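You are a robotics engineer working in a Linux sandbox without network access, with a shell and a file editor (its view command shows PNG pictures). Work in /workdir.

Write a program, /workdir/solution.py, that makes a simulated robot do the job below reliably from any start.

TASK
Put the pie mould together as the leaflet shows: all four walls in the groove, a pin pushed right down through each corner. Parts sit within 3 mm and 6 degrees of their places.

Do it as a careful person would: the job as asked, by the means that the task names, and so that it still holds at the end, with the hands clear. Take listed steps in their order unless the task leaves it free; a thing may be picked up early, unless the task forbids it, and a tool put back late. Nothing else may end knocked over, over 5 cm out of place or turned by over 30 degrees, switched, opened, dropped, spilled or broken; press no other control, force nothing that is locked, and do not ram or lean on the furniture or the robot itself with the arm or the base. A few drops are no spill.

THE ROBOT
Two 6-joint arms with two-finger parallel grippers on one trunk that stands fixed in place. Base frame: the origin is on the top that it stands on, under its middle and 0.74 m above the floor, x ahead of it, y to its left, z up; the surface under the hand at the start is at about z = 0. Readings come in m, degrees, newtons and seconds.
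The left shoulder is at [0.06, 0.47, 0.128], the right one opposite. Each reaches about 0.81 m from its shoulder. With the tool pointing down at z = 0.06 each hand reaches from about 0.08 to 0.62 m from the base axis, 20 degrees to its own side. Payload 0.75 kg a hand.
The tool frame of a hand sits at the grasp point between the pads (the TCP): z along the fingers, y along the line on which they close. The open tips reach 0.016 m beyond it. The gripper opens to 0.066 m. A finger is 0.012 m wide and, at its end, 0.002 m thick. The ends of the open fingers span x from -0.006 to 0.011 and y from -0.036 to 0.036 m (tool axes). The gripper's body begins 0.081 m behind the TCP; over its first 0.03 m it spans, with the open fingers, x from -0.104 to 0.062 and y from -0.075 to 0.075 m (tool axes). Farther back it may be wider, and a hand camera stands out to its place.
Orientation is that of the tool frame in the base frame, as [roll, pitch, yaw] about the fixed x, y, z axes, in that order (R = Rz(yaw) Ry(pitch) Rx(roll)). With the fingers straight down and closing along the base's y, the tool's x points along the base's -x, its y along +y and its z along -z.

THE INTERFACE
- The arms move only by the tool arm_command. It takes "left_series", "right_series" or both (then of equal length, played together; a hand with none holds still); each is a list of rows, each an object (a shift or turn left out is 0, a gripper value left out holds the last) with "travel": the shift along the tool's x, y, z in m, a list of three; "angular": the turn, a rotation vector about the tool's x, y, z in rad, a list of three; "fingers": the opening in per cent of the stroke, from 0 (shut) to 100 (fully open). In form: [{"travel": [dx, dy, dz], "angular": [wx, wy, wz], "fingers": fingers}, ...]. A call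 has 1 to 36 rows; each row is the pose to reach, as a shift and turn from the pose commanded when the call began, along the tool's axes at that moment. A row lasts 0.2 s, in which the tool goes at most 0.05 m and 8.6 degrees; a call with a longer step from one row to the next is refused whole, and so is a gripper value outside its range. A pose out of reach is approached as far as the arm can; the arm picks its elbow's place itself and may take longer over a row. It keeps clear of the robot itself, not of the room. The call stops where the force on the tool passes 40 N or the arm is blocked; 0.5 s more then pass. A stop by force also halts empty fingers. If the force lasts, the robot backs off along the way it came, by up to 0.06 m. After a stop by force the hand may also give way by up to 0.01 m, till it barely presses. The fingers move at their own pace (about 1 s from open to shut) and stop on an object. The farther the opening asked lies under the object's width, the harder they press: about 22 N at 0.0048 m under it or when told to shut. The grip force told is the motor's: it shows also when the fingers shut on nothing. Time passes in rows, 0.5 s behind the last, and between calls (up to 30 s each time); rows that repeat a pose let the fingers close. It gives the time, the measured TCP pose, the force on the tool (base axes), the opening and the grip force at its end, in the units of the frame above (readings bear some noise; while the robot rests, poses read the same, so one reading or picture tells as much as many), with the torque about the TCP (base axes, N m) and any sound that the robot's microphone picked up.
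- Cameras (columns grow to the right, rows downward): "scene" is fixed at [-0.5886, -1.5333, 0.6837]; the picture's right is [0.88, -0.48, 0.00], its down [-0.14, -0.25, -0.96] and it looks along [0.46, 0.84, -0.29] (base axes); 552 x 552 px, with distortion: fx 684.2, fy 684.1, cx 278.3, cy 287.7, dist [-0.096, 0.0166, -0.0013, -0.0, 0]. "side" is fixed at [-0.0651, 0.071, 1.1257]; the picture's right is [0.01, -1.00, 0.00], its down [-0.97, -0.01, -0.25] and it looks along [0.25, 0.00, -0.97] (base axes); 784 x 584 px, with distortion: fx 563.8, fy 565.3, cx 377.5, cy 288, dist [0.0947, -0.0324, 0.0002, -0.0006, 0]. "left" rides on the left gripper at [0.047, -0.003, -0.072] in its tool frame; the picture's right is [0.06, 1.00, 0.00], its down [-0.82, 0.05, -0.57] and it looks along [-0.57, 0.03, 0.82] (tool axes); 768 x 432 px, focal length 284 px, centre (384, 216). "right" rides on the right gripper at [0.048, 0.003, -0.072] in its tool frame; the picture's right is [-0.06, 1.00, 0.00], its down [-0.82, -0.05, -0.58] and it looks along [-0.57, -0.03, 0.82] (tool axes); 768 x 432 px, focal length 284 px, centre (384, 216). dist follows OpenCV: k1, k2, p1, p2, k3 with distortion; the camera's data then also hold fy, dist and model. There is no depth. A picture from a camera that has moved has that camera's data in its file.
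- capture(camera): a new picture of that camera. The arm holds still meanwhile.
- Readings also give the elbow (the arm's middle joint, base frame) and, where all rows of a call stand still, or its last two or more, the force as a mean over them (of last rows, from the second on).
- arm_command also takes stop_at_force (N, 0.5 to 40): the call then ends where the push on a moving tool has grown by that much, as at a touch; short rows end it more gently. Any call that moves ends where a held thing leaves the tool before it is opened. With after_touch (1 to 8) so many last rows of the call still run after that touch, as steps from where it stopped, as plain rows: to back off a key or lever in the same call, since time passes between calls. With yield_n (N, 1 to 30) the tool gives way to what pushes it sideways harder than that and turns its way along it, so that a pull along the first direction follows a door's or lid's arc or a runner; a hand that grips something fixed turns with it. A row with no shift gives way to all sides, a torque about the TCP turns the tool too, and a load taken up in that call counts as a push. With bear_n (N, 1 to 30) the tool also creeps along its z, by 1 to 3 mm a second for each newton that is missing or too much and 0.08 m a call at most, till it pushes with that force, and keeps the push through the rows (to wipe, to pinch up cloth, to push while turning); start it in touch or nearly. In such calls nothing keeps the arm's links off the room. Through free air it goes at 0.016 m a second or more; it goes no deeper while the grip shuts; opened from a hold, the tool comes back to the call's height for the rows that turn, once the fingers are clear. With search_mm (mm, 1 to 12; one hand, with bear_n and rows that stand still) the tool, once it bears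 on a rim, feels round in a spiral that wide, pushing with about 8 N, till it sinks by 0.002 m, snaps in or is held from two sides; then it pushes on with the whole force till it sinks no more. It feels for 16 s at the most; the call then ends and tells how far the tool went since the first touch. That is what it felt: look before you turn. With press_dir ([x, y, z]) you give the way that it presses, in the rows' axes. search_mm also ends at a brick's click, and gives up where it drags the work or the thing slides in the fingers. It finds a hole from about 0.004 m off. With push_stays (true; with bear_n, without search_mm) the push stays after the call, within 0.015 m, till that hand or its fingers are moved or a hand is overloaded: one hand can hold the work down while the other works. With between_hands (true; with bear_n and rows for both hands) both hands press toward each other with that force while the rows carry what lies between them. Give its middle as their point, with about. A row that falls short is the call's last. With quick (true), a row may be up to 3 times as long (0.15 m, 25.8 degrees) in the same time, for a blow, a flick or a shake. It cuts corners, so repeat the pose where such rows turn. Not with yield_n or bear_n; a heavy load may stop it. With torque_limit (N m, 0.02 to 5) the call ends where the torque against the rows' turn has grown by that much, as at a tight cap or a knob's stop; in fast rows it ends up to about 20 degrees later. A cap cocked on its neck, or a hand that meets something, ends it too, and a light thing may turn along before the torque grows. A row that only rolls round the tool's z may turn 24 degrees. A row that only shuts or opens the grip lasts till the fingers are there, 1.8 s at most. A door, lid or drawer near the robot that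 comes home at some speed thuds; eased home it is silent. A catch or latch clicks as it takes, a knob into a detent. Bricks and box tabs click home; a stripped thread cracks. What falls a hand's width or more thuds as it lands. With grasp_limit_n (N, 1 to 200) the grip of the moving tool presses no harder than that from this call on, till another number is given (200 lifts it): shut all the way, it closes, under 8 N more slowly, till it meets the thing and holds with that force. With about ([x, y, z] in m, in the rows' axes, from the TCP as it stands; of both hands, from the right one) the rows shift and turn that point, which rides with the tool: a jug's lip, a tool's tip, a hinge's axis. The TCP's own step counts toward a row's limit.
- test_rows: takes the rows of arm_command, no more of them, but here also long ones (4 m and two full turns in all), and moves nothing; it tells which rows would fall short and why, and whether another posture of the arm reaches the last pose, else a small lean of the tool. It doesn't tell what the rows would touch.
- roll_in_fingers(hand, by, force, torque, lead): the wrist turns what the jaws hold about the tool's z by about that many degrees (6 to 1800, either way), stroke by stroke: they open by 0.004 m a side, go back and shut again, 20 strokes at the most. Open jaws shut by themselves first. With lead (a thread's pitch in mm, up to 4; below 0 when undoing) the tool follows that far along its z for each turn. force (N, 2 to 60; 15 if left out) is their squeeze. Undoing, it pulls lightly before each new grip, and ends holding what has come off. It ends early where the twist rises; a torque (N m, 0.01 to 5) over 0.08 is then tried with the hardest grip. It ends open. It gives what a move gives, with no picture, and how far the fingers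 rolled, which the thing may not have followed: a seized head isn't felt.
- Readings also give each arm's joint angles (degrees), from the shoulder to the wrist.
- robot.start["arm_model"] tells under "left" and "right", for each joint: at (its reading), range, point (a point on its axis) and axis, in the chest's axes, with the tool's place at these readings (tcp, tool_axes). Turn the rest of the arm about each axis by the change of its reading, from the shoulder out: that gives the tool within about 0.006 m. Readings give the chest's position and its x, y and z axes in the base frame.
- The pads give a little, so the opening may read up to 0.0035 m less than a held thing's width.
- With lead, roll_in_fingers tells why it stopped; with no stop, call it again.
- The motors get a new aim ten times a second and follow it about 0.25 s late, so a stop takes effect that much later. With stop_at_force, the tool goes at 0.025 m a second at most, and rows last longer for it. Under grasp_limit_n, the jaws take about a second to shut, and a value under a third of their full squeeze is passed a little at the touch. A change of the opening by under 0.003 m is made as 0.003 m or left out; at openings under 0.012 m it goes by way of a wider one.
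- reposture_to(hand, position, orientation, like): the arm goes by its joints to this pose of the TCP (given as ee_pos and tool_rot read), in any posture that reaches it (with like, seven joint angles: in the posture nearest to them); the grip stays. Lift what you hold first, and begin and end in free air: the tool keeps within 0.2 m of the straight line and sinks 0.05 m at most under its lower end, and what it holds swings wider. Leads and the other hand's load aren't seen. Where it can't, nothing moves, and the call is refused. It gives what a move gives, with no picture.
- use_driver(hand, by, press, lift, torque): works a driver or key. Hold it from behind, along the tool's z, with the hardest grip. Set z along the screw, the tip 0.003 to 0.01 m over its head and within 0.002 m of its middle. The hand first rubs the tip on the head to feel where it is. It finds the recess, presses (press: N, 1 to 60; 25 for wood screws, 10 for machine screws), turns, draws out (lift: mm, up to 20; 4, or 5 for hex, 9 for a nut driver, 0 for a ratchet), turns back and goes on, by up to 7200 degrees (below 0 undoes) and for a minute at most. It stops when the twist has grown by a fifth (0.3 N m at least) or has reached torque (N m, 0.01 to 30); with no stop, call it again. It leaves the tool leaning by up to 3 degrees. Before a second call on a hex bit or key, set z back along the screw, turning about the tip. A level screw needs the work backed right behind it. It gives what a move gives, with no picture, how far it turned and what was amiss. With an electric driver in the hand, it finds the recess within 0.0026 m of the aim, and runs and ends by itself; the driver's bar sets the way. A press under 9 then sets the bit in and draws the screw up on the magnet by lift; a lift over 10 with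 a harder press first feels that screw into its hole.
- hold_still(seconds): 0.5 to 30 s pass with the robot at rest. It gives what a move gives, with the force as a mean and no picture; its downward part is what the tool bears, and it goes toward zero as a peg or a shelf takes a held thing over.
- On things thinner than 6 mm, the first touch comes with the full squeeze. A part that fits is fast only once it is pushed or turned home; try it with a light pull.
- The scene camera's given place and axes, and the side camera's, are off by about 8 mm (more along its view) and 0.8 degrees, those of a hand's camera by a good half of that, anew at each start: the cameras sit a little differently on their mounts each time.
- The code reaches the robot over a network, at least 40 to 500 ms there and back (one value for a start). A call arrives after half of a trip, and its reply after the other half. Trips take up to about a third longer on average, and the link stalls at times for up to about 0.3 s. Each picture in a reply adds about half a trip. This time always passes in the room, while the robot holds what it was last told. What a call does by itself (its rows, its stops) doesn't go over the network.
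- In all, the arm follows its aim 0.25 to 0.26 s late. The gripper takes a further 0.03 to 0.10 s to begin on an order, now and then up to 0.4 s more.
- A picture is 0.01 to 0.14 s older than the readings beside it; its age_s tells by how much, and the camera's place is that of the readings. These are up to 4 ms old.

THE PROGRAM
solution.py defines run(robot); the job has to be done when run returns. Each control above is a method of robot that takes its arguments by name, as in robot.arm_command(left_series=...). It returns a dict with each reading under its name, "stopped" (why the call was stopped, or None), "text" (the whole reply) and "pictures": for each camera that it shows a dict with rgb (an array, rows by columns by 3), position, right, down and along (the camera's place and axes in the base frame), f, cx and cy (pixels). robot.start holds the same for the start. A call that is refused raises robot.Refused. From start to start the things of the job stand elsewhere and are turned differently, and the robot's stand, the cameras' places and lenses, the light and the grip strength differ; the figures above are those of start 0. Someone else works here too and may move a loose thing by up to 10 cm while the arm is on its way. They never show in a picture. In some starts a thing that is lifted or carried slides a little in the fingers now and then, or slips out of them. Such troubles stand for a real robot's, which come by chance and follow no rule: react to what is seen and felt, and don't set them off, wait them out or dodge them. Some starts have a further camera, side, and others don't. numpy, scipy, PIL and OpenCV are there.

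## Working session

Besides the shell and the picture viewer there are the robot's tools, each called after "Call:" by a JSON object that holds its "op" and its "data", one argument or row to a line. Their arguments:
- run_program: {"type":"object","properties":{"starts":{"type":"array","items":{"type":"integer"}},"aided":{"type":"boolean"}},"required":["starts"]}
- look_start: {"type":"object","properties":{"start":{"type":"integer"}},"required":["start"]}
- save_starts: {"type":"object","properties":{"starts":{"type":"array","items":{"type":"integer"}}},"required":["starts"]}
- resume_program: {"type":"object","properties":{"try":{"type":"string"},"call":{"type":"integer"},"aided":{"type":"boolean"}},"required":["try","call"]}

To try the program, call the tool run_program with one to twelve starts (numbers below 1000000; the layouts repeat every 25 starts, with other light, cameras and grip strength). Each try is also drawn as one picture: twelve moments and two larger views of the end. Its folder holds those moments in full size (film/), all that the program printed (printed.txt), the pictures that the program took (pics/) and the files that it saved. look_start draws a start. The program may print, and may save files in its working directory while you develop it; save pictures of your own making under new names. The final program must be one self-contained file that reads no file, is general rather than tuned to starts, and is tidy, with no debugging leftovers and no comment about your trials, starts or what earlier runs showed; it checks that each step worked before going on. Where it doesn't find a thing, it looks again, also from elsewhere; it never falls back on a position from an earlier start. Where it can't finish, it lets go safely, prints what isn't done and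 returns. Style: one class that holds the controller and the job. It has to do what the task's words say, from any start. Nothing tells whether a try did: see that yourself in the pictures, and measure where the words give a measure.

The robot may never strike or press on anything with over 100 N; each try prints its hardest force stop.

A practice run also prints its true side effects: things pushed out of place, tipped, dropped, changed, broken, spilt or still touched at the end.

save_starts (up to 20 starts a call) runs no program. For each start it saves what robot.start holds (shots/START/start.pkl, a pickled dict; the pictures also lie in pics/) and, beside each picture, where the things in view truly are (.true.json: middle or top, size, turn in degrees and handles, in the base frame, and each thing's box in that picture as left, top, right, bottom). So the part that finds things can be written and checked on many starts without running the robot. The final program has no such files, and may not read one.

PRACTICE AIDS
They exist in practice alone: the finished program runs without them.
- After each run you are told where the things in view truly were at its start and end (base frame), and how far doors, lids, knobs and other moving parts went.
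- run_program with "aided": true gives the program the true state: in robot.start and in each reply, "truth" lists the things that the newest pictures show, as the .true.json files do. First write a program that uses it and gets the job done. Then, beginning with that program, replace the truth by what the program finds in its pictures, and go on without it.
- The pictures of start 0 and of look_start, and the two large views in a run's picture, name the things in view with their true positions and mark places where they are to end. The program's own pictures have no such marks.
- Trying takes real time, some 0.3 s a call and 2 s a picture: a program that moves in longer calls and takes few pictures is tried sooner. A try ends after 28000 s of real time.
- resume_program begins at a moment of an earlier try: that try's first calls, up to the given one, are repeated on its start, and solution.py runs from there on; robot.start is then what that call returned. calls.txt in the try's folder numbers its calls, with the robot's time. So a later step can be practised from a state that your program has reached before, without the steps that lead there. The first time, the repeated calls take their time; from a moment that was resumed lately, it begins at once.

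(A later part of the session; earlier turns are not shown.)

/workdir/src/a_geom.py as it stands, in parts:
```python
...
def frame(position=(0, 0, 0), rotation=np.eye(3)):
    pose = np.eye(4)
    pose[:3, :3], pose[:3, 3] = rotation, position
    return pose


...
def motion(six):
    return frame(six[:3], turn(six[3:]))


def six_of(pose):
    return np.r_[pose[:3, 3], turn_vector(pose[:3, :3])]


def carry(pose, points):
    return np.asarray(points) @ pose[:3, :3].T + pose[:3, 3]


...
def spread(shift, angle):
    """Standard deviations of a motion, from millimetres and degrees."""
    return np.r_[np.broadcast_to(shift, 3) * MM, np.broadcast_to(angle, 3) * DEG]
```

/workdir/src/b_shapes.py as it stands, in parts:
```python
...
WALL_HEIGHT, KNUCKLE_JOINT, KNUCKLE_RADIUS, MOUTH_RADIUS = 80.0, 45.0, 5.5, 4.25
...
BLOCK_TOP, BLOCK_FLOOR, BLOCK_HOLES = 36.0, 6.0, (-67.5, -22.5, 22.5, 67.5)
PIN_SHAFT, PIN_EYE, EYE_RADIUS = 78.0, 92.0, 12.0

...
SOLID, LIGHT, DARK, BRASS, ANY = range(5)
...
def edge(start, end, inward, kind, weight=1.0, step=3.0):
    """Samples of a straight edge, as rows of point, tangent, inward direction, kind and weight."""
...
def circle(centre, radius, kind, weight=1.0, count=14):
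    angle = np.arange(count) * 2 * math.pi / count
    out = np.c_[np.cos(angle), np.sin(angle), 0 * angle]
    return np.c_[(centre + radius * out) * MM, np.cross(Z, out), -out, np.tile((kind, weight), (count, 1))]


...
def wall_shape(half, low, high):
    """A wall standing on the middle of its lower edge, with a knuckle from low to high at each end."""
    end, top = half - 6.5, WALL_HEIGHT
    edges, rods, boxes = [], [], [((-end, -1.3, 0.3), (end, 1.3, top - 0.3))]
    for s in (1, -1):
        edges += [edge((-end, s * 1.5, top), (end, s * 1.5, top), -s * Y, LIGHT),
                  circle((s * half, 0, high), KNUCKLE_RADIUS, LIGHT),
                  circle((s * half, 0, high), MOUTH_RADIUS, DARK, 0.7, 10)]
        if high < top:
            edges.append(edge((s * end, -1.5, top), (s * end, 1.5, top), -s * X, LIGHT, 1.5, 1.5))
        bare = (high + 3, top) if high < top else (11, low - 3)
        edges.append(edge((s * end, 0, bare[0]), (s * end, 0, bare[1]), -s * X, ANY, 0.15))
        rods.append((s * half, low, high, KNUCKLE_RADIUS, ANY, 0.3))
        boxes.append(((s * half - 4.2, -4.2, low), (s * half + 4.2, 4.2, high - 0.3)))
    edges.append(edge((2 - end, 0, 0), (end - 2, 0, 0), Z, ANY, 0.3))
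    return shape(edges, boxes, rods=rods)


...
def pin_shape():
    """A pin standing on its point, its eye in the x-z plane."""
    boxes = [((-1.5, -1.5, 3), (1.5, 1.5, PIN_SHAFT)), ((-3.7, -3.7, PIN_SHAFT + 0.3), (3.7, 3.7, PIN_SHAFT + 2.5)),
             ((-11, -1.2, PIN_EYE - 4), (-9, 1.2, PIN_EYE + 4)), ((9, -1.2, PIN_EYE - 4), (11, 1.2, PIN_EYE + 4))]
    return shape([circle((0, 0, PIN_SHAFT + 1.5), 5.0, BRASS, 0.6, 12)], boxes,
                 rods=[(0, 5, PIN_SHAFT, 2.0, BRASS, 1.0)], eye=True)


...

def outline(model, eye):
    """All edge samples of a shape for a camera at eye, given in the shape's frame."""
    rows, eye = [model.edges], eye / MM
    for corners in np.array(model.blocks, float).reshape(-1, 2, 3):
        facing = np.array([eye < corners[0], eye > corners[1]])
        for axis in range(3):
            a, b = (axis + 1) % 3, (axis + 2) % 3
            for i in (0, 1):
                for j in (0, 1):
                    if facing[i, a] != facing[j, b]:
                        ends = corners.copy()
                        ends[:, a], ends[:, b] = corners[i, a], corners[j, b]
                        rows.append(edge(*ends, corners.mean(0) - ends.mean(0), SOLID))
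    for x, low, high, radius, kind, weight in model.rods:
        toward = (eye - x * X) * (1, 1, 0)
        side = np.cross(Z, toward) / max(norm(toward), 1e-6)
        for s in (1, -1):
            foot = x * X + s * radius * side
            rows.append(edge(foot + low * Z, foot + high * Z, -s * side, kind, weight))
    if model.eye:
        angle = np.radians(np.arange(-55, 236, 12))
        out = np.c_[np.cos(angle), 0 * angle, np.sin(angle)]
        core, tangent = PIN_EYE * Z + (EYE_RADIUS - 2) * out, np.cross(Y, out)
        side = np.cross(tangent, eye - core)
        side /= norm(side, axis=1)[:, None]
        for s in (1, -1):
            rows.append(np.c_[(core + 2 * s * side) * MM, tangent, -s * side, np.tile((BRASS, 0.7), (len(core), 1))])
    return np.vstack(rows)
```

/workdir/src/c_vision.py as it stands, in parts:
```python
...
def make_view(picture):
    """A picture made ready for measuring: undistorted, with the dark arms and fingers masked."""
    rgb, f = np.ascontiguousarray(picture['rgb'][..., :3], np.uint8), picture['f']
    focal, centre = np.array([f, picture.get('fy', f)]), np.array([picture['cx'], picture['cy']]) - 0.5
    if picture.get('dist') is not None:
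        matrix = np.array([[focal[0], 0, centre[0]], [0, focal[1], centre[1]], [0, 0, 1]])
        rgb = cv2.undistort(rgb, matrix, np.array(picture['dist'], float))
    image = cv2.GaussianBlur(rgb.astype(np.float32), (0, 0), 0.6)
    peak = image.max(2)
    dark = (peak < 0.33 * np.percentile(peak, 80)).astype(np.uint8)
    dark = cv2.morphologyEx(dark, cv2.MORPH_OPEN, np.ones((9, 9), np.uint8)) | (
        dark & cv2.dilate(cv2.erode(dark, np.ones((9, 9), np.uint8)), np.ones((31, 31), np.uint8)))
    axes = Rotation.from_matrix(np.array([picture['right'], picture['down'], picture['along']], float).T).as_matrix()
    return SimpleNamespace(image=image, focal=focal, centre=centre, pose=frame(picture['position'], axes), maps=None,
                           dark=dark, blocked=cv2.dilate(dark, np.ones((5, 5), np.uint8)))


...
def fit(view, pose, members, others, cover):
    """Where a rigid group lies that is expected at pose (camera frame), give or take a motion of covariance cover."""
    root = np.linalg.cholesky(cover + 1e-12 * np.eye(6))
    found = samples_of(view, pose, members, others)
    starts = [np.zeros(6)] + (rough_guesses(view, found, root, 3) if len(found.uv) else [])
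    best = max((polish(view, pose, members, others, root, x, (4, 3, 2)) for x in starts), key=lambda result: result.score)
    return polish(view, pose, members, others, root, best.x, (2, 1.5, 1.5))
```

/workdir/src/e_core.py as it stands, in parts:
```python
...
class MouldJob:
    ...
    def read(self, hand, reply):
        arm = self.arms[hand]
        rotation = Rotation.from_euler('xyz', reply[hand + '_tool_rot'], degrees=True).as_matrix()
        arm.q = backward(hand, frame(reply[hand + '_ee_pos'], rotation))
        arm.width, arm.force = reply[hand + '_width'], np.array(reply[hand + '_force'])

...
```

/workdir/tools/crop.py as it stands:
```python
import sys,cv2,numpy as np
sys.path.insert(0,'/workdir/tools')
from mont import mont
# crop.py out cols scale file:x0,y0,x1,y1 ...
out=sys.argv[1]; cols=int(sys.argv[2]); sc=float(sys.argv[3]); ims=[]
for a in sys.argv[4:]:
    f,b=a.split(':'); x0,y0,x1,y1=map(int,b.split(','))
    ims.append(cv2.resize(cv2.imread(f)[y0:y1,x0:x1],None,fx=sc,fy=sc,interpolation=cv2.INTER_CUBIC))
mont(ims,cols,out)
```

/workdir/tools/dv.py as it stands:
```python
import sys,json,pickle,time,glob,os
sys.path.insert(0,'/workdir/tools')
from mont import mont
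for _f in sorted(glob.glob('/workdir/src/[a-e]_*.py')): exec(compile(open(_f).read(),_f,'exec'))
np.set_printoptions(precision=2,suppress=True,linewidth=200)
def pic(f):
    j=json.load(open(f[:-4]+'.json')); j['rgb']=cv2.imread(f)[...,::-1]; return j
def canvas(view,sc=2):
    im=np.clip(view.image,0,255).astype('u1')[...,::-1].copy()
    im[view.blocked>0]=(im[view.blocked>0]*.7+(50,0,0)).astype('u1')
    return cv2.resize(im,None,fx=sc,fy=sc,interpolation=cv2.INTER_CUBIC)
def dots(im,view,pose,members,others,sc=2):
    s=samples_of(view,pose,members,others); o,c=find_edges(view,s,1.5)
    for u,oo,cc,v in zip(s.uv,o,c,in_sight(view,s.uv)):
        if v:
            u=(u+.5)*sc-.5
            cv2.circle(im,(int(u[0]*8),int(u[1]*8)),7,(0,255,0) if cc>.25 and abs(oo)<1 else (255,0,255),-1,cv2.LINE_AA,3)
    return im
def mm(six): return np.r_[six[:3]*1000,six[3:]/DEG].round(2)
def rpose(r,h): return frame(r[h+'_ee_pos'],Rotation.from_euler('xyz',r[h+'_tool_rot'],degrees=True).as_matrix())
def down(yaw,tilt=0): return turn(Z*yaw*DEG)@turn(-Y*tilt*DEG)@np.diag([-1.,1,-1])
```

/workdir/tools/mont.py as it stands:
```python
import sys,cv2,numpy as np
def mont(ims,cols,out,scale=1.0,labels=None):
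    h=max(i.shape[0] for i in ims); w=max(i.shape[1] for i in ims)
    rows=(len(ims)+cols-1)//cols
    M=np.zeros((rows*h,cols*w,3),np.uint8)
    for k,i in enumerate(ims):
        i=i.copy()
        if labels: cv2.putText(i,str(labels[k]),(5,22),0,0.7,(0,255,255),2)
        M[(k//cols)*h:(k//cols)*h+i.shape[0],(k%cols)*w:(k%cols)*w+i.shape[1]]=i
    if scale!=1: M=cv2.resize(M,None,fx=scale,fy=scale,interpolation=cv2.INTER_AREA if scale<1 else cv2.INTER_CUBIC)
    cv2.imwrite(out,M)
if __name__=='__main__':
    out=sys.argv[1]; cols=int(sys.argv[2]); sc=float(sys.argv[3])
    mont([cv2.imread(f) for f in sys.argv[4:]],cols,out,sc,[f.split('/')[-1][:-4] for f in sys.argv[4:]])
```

View /tmp/m.png

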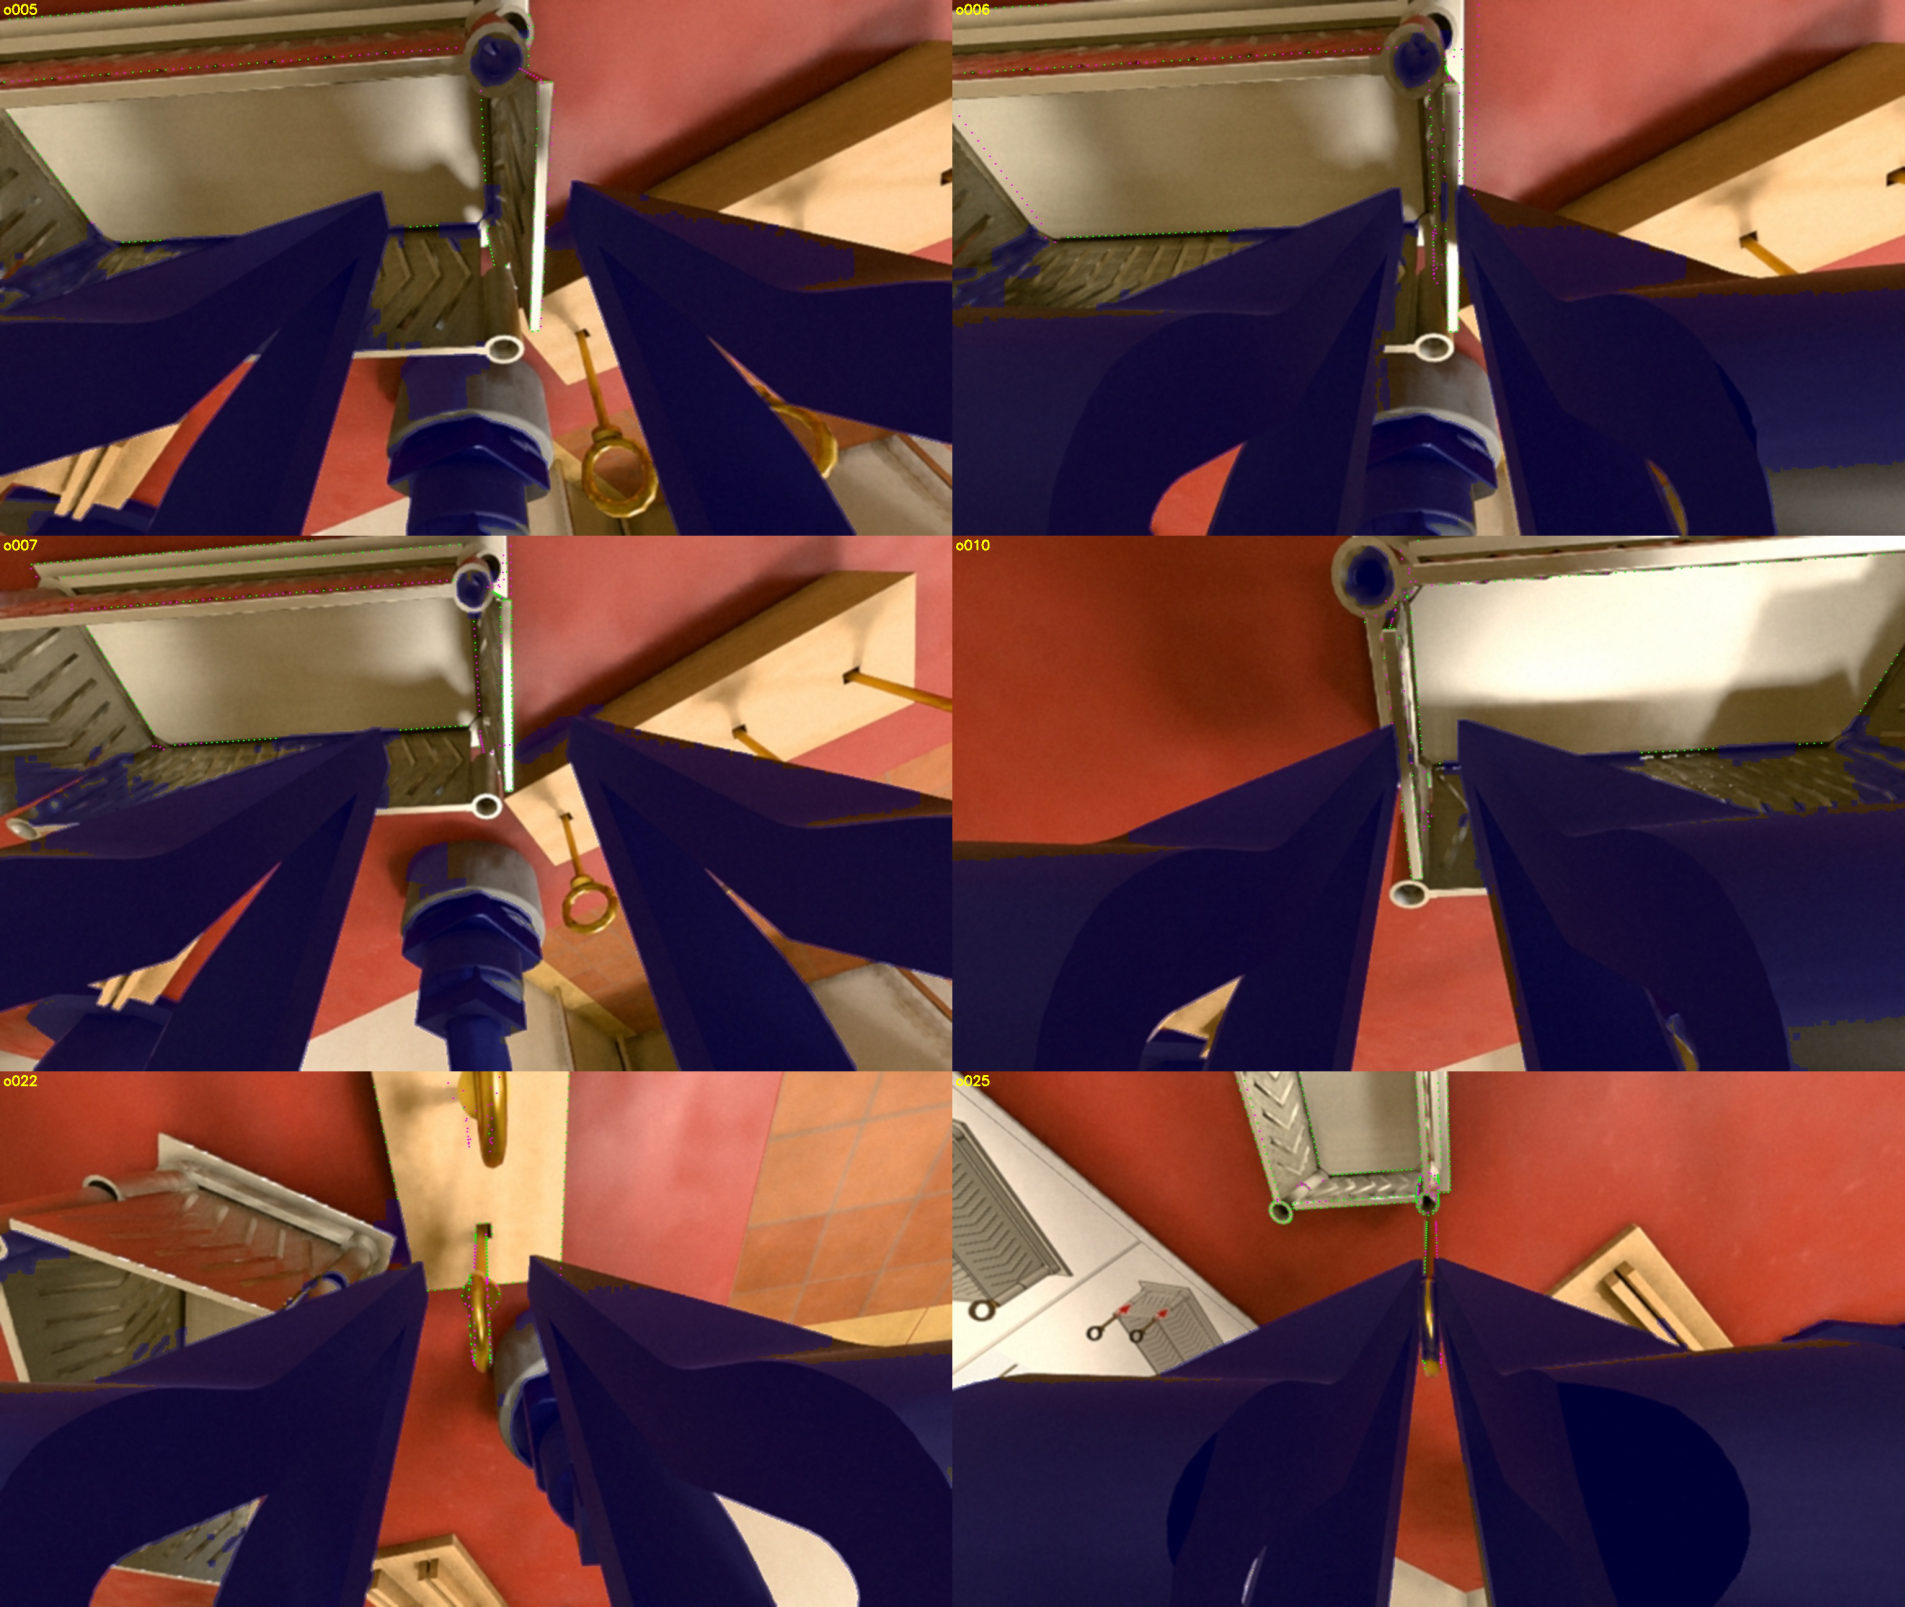

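```bash
cd /workdir/runs/017_start0; ls pics | grep right.png | tr '\n' ' '; python - <<'E'
import cv2,glob,numpy as np,sys
sys.path.insert(0,'/workdir/tools')
from mont import mont
fs=sorted(glob.glob('pics/*_right.png'))
ims=[cv2.resize(cv2.imread(f)[70:250,354:414],None,fx=4,fy=4,interpolation=cv2.INTER_CUBIC) for f in fs[25:57]]
mont(ims[:8]+ims[13:21],8,'/tmp/m.png',1,[f[5:8] for f in fs[25:33]+fs[38:46]])
E
```

```text
225_right.png 228_right.png 231_right.png 236_right.png 238_right.png 241_right.png 242_right.png 246_right.png 251_right.png 253_right.png 256_right.png 257_right.png 261_right.png 265_right.png 267_right.png 270_right.png 271_right.png 273_right.png 279_right.png 281_right.png 284_right.png 285_right.png 293_right.png 296_right.png 298_right.png 305_right.png 306_right.png 314_right.png 320_right.png 328_right.png 330_right.png 332_right.png 334_right.png 337_right.png 338_right.png 344_right.png 346_right.png 348_right.png 354_right.png 355_right.png 360_right.png 367_right.png 374_right.png 376_right.png 378_right.png 381_right.png 384_right.png 385_right.png 389_right.png 392_right.png 394_right.png 401_right.png 402_right.png 407_right.png 410_right.png 417_right.png 419_right.png 422_right.png 424_right.png 427_right.png 428_right.png 432_right.png 434_right.png 436_right.png 441_right.png 442_right.png 446_right.png 452_right.png 459_right.png 461_right.png 463_right.png 465_right.png 469_right.png 470_right.png 
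```

View /tmp/m.png

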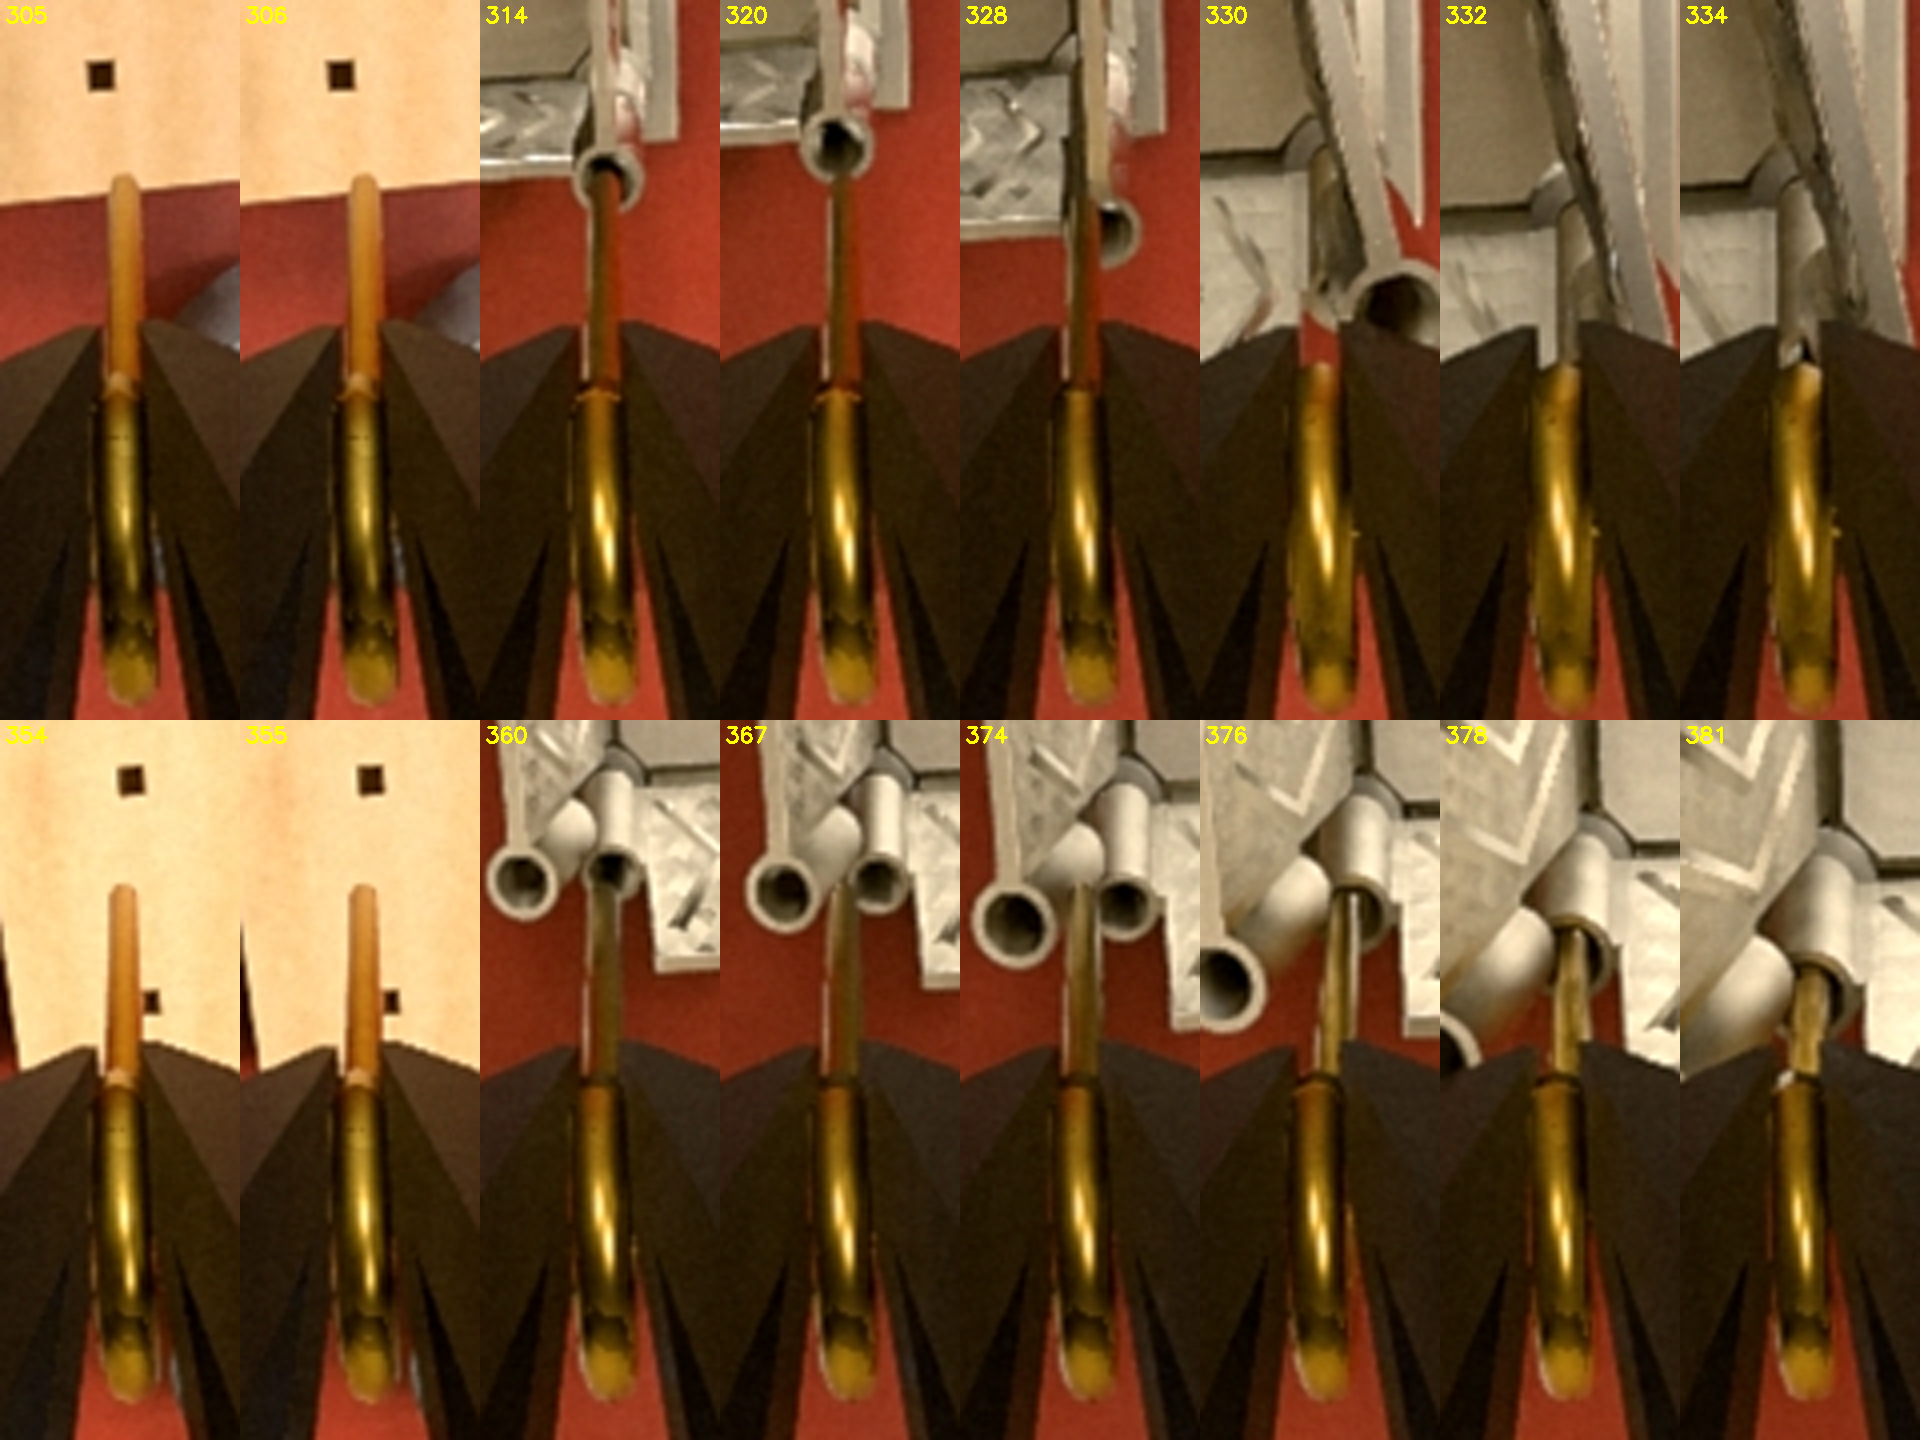

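```bash
cd /workdir/runs/017_start0; python ../../tools/mont.py /tmp/m.png 2 1.2 pics/{338,428,469,470}_right.png; ls pics | tail -8
```

```text
470_right.json
470_right.png
474_side.json
474_side.png
475_side.json
475_side.png
476_side.json
476_side.png
```

View /tmp/m.png

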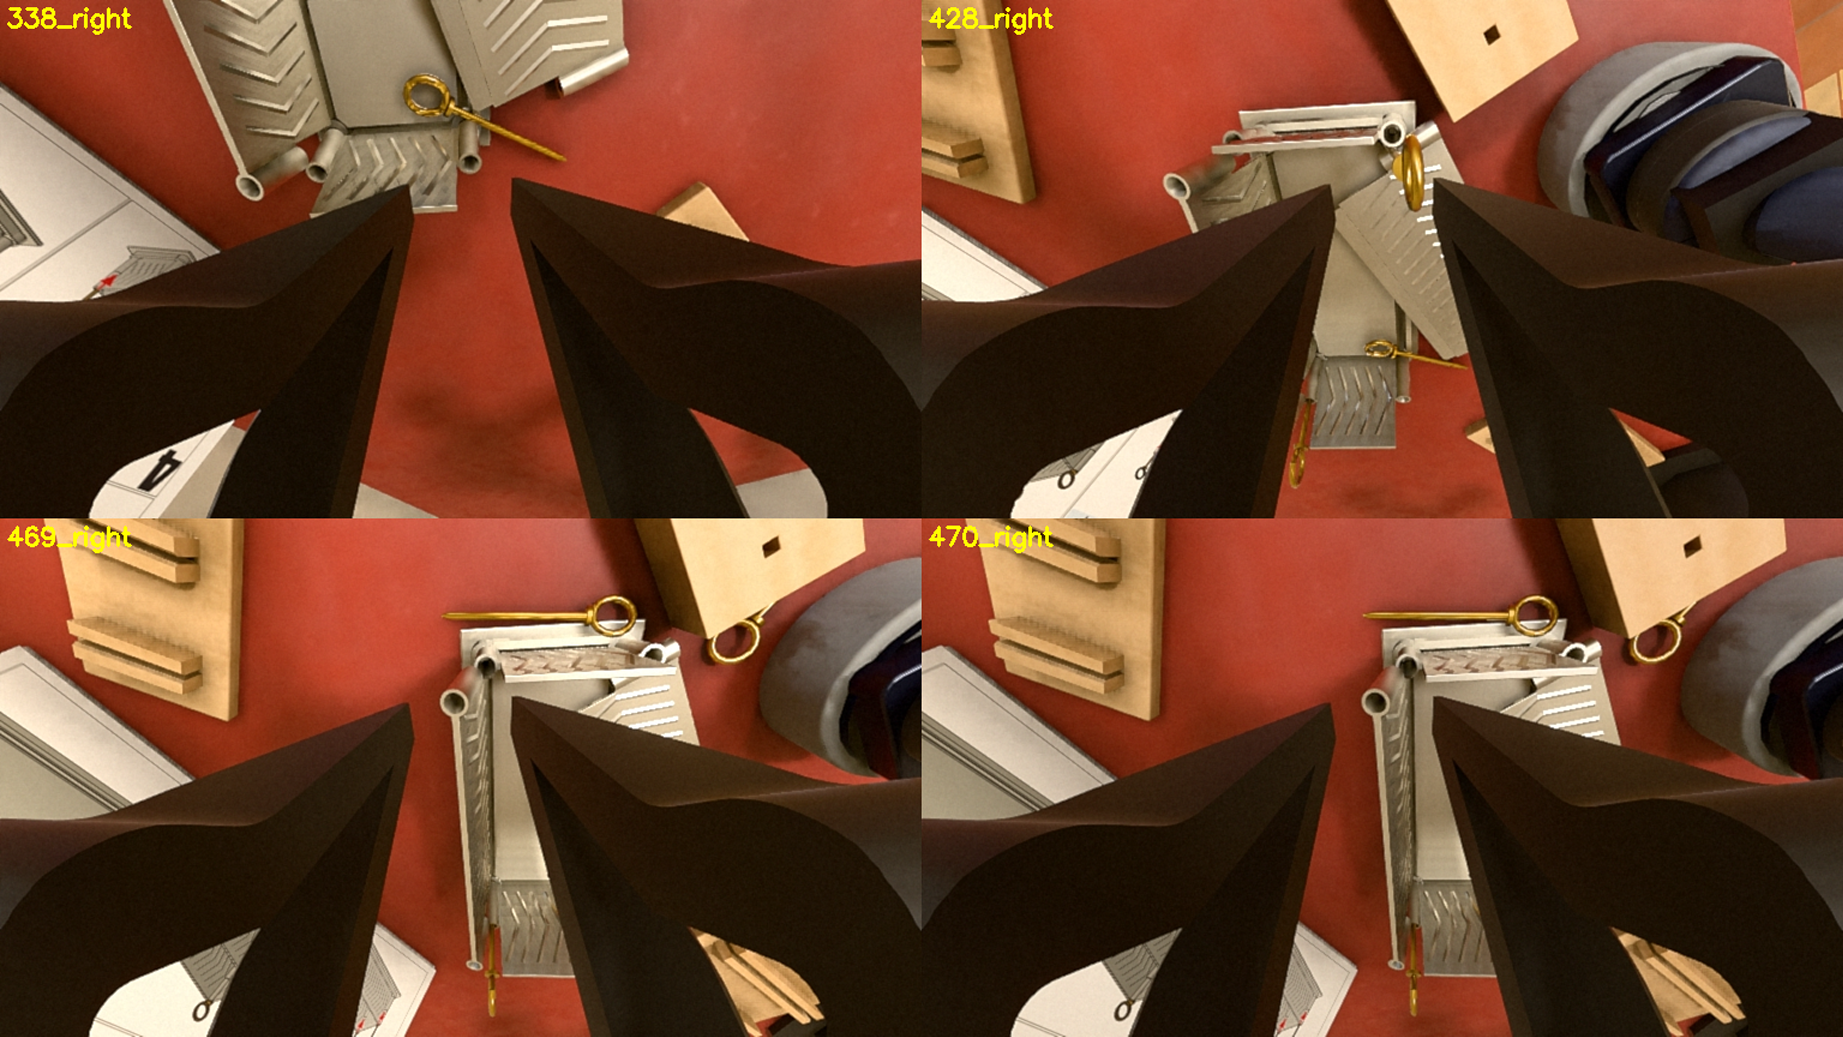

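```bash
cd /workdir
cd runs/016_start0; python ../../tools/crop.py /tmp/m.png 4 1.0 o016.jpg:550,0,1000,700 o025.jpg:550,0,1000,700 o031.jpg:550,0,1000,860 o040.jpg:550,0,1000,860
```

```text
(no output)
```

View /tmp/m.png

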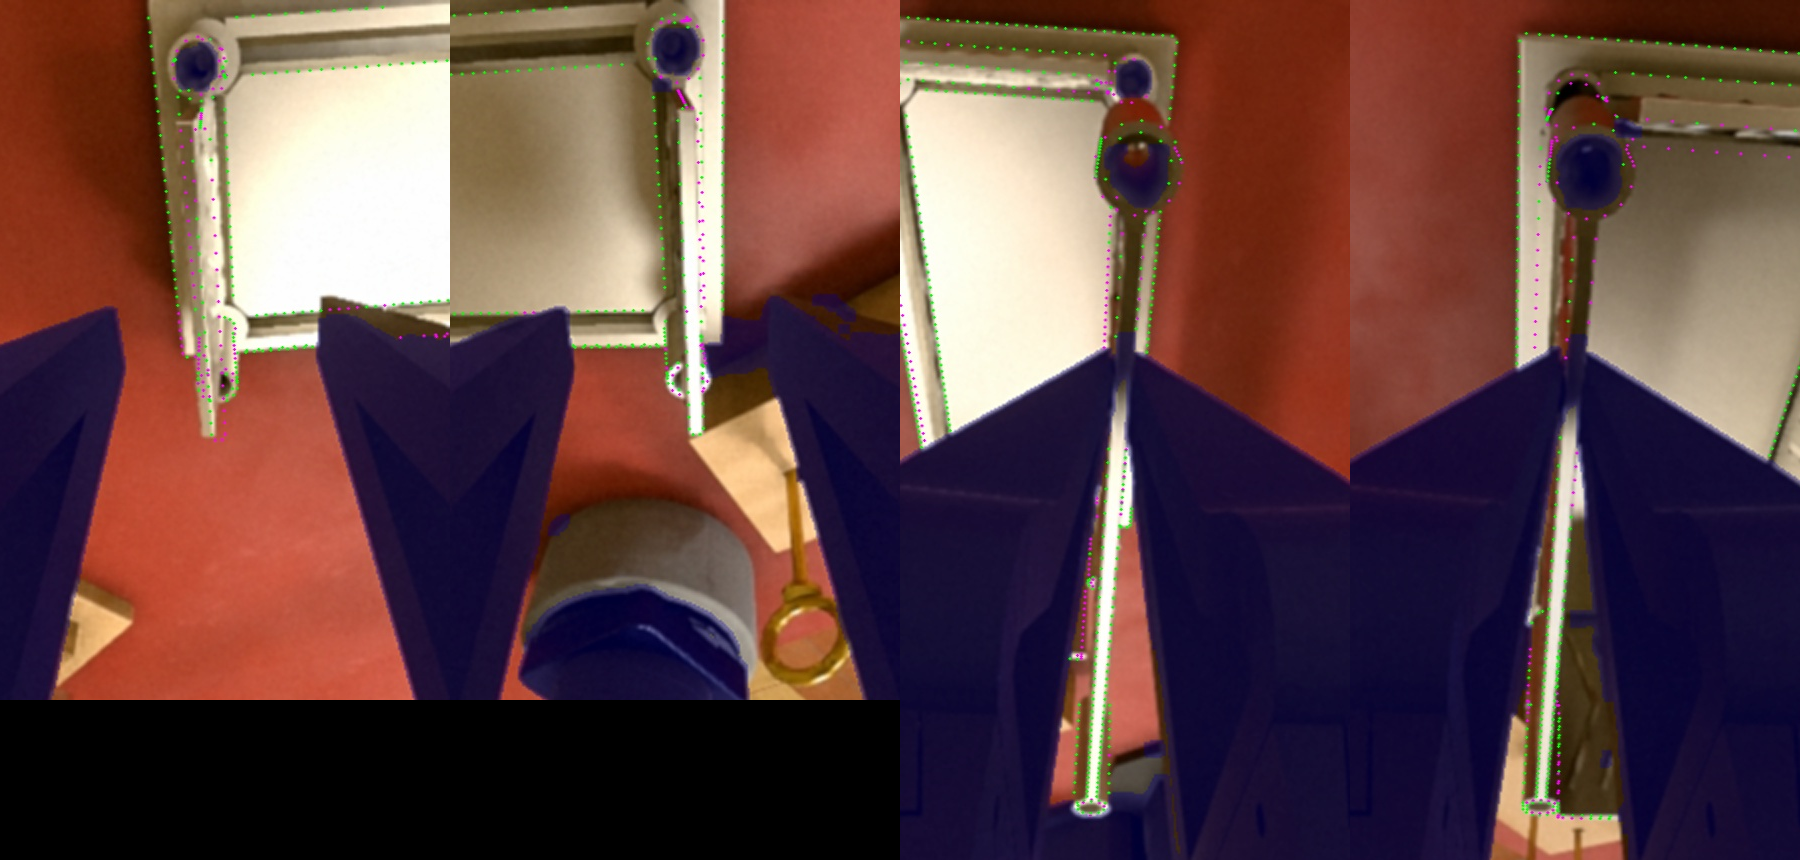

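```bash
cd /workdir; python - <<'E'
p='src/c_vision.py'; t=open(p).read()
old=t[t.index("    dark = (peak <"):t.index("    axes = Rotation")]
new='''    dark = (peak < 0.33 * np.percentile(peak, 80)).astype(np.uint8)
    _, patch, sizes, _ = cv2.connectedComponentsWithStats(cv2.morphologyEx(dark, cv2.MORPH_OPEN, np.ones((13, 13), np.uint8)))
    bulk = ((sizes[patch, cv2.CC_STAT_AREA] > 2500) & (patch > 0)).astype(np.uint8)
    dark &= cv2.dilate(bulk, np.ones((21, 21), np.uint8))
'''
t=t.replace(old,new); open(p,'w').write(t)
p='src/b_shapes.py'; t=open(p).read()
t=t.replace("""        edges += [edge((-end, s * 1.5, top), (end, s * 1.5, top), -s * Y, LIGHT),
                  circle((s * half, 0, high), KNUCKLE_RADIUS, LIGHT),
                  circle((s * half, 0, high), MOUTH_RADIUS, DARK, 0.7, 10)]""","""        edges += [edge((-end, s * 1.5, top), (end, s * 1.5, top), -s * Y, ANY),
                  circle((s * half, 0, high), KNUCKLE_RADIUS, ANY, 0.8),
                  circle((s * half, 0, high), MOUTH_RADIUS, DARK, 1.2)]""")
t=t.replace("-s * X, LIGHT, 1.5, 1.5))","-s * X, ANY, 1.5, 1.5))")
t=t.replace("""    return np.vstack(rows)
""","""        rows.append(cap(PIN_POINT * Z, -Z, eye, 3.0))
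        span = eye[[0, 2]] - (0, PIN_EYE)
        if abs(eye[1]) < 0.2 * norm(span):
            for s in (1, -1):
                angle = math.atan2(span[1], span[0]) + s * math.acos(min(1, (EYE_RADIUS - 2) / norm(span)))
                out = np.array([math.cos(angle), 0, math.sin(angle)])
                rows.append(cap(PIN_EYE * Z + (EYE_RADIUS - 2) * out, out, eye, 1.0))
    return np.vstack(rows)
""")
t=t.replace('''def outline(model, eye):''','''def cap(centre, way, eye, weight):
    """The half circle in which a brass rod that runs that way is seen to end."""
    side = np.cross(way, eye - centre)
    ahead = np.cross(eye - centre, side)
    angle = np.radians([-60, -30, 0, 30, 60])[:, None]
    out = np.cos(angle) * ahead / norm(ahead) + np.sin(angle) * side / norm(side)
    tangent = np.cross(out, eye - centre) / norm(eye - centre)
    return np.c_[(centre + 2 * out) * MM, tangent, -out, np.tile((BRASS, weight), (5, 1))]


def outline(model, eye):''')
t=t.replace("PIN_SHAFT, PIN_EYE, EYE_RADIUS = 78.0, 92.0, 12.0","PIN_POINT, PIN_SHAFT, PIN_EYE, EYE_RADIUS = 5.5, 78.0, 92.0, 12.0")
t=t.replace("boxes = [((-1.5, -1.5, 3), (1.5, 1.5, PIN_SHAFT))","boxes = [((-1.3, -1.3, 8), (1.3, 1.3, PIN_SHAFT))")
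t=t.replace("rods=[(0, 5, PIN_SHAFT, 2.0, BRASS, 1.0)]","rods=[(0, PIN_POINT, PIN_SHAFT, 2.0, BRASS, 1.0)]")
open(p,'w').write(t)
E
cat > tools/t8.py <<'E'
from dv import *
R='/workdir/runs/017_start0/pics/'
def fing(f):
    v=make_view(pic(R+f)); v.blocked[:]=0; return v
# camera mount from the calibration picture
import glob
f0=sorted(glob.glob(R+'*_right.png'))[1]; print(f0)
v=make_view(pic(f0)); v.blocked[:]=0
nom=frame((.048,.003,-.072),Rotation.from_matrix(np.array([[-.06,1,0],[-.82,-.05,-.58],[-.57,-.03,.82]]).T).as_matrix())
r=fit(v,inv(nom),[('fingers',frame())],[],np.diag(spread((6,6,9),.8)**2)); print(r.match); tool=r.pose
held=inv(frame((-.0045,0,.099),down(0))); print(held)
ims=[]
for n in (305,314,320,328,354,360,367,374,376,401,407,410):
    v=make_view(pic(R+f'{n}_right.png'))
    # prior about the grip
    A=np.zeros((6,6))
    for i in range(6):
        e=np.zeros(6); e[i]=1e-4; A[:,i]=six_of(inv(held)@motion(e)@held)/1e-4
    C=A@np.diag(spread((1.5,.5,1.5),(1,3,1))**2)@A.T
    r=fit(v,tool@held,[('pin',frame())],[],C)
    P=inv(tool)@r.pose
    print(n,f'{r.match:.2f} {r.seen:.0f} tip',P[:3,3]*1000,'eye',carry(P,Z*.092)*1000,mm(np.sqrt(np.diag(r.cover))))
    im=dots(canvas(v,4),v,r.pose,[('pin',frame())],[],4); ims.append(im[280:1020,1456:1616])
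mont(ims,12,'/tmp/m.png')
E
cd tools; python t8.py
```

```text
/workdir/runs/017_start0/pics/228_right.png
0.7326549321398284
[[-1.  -0.  -0.  -0. ]
 [ 0.   1.   0.   0. ]
 [-0.  -0.  -1.   0.1]
 [ 0.   0.   0.   1. ]]
305 0.36 54 tip [-4.4  -0.26 99.22] eye [-4.69 -0.02  7.22] [0.38 0.26 1.11 0.22 0.5  0.93]
314 0.30 55 tip [-3.56 -0.17 99.13] eye [-4.45  0.02  7.14] [0.4  0.27 1.09 0.22 0.48 0.91]
320 0.25 54 tip [-4.65  0.39 99.21] eye [-4.56  0.15  7.21] [0.46 0.35 1.11 0.26 0.52 0.92]
328 0.29 51 tip [-8.38  0.09 99.27] eye [-4.75  0.07  7.34] [0.52 0.26 1.14 0.21 0.53 0.91]
354 0.52 55 tip [ -3.18  -0.4  100.29] eye [-3.58  0.06  8.29] [0.35 0.19 1.13 0.21 0.47 0.92]
360 0.24 55 tip [ -2.44   0.64 100.21] eye [-3.22  0.16  8.22] [0.5  0.31 1.13 0.25 0.52 0.92]
367 0.26 51 tip [ -5.82   0.35 100.23] eye [-3.33  0.13  8.26] [0.58 0.28 1.16 0.23 0.55 0.91]
374 0.18 53 tip [-2.74 -0.8  99.25] eye [-4.33 -0.    7.27] [0.52 0.36 1.43 0.27 0.84 0.91]
376 0.25 54 tip [ -4.18   1.1  100.13] eye [-3.32  0.09  8.14] [0.46 0.26 1.15 0.22 0.52 0.94]
401 0.49 57 tip [-3.59 -0.65 99.92] eye [-4.35 -0.03  7.93] [0.35 0.2  1.05 0.21 0.43 0.92]
407 0.49 56 tip [-4.45 -0.52 99.79] eye [-4.2   0.    7.79] [0.39 0.2  1.1  0.18 0.48 0.91]
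410 0.48 53 tip [-7.21 -0.56 99.6 ] eye [-4.46 -0.04  7.64] [0.4  0.2  1.13 0.17 0.48 0.89]
```

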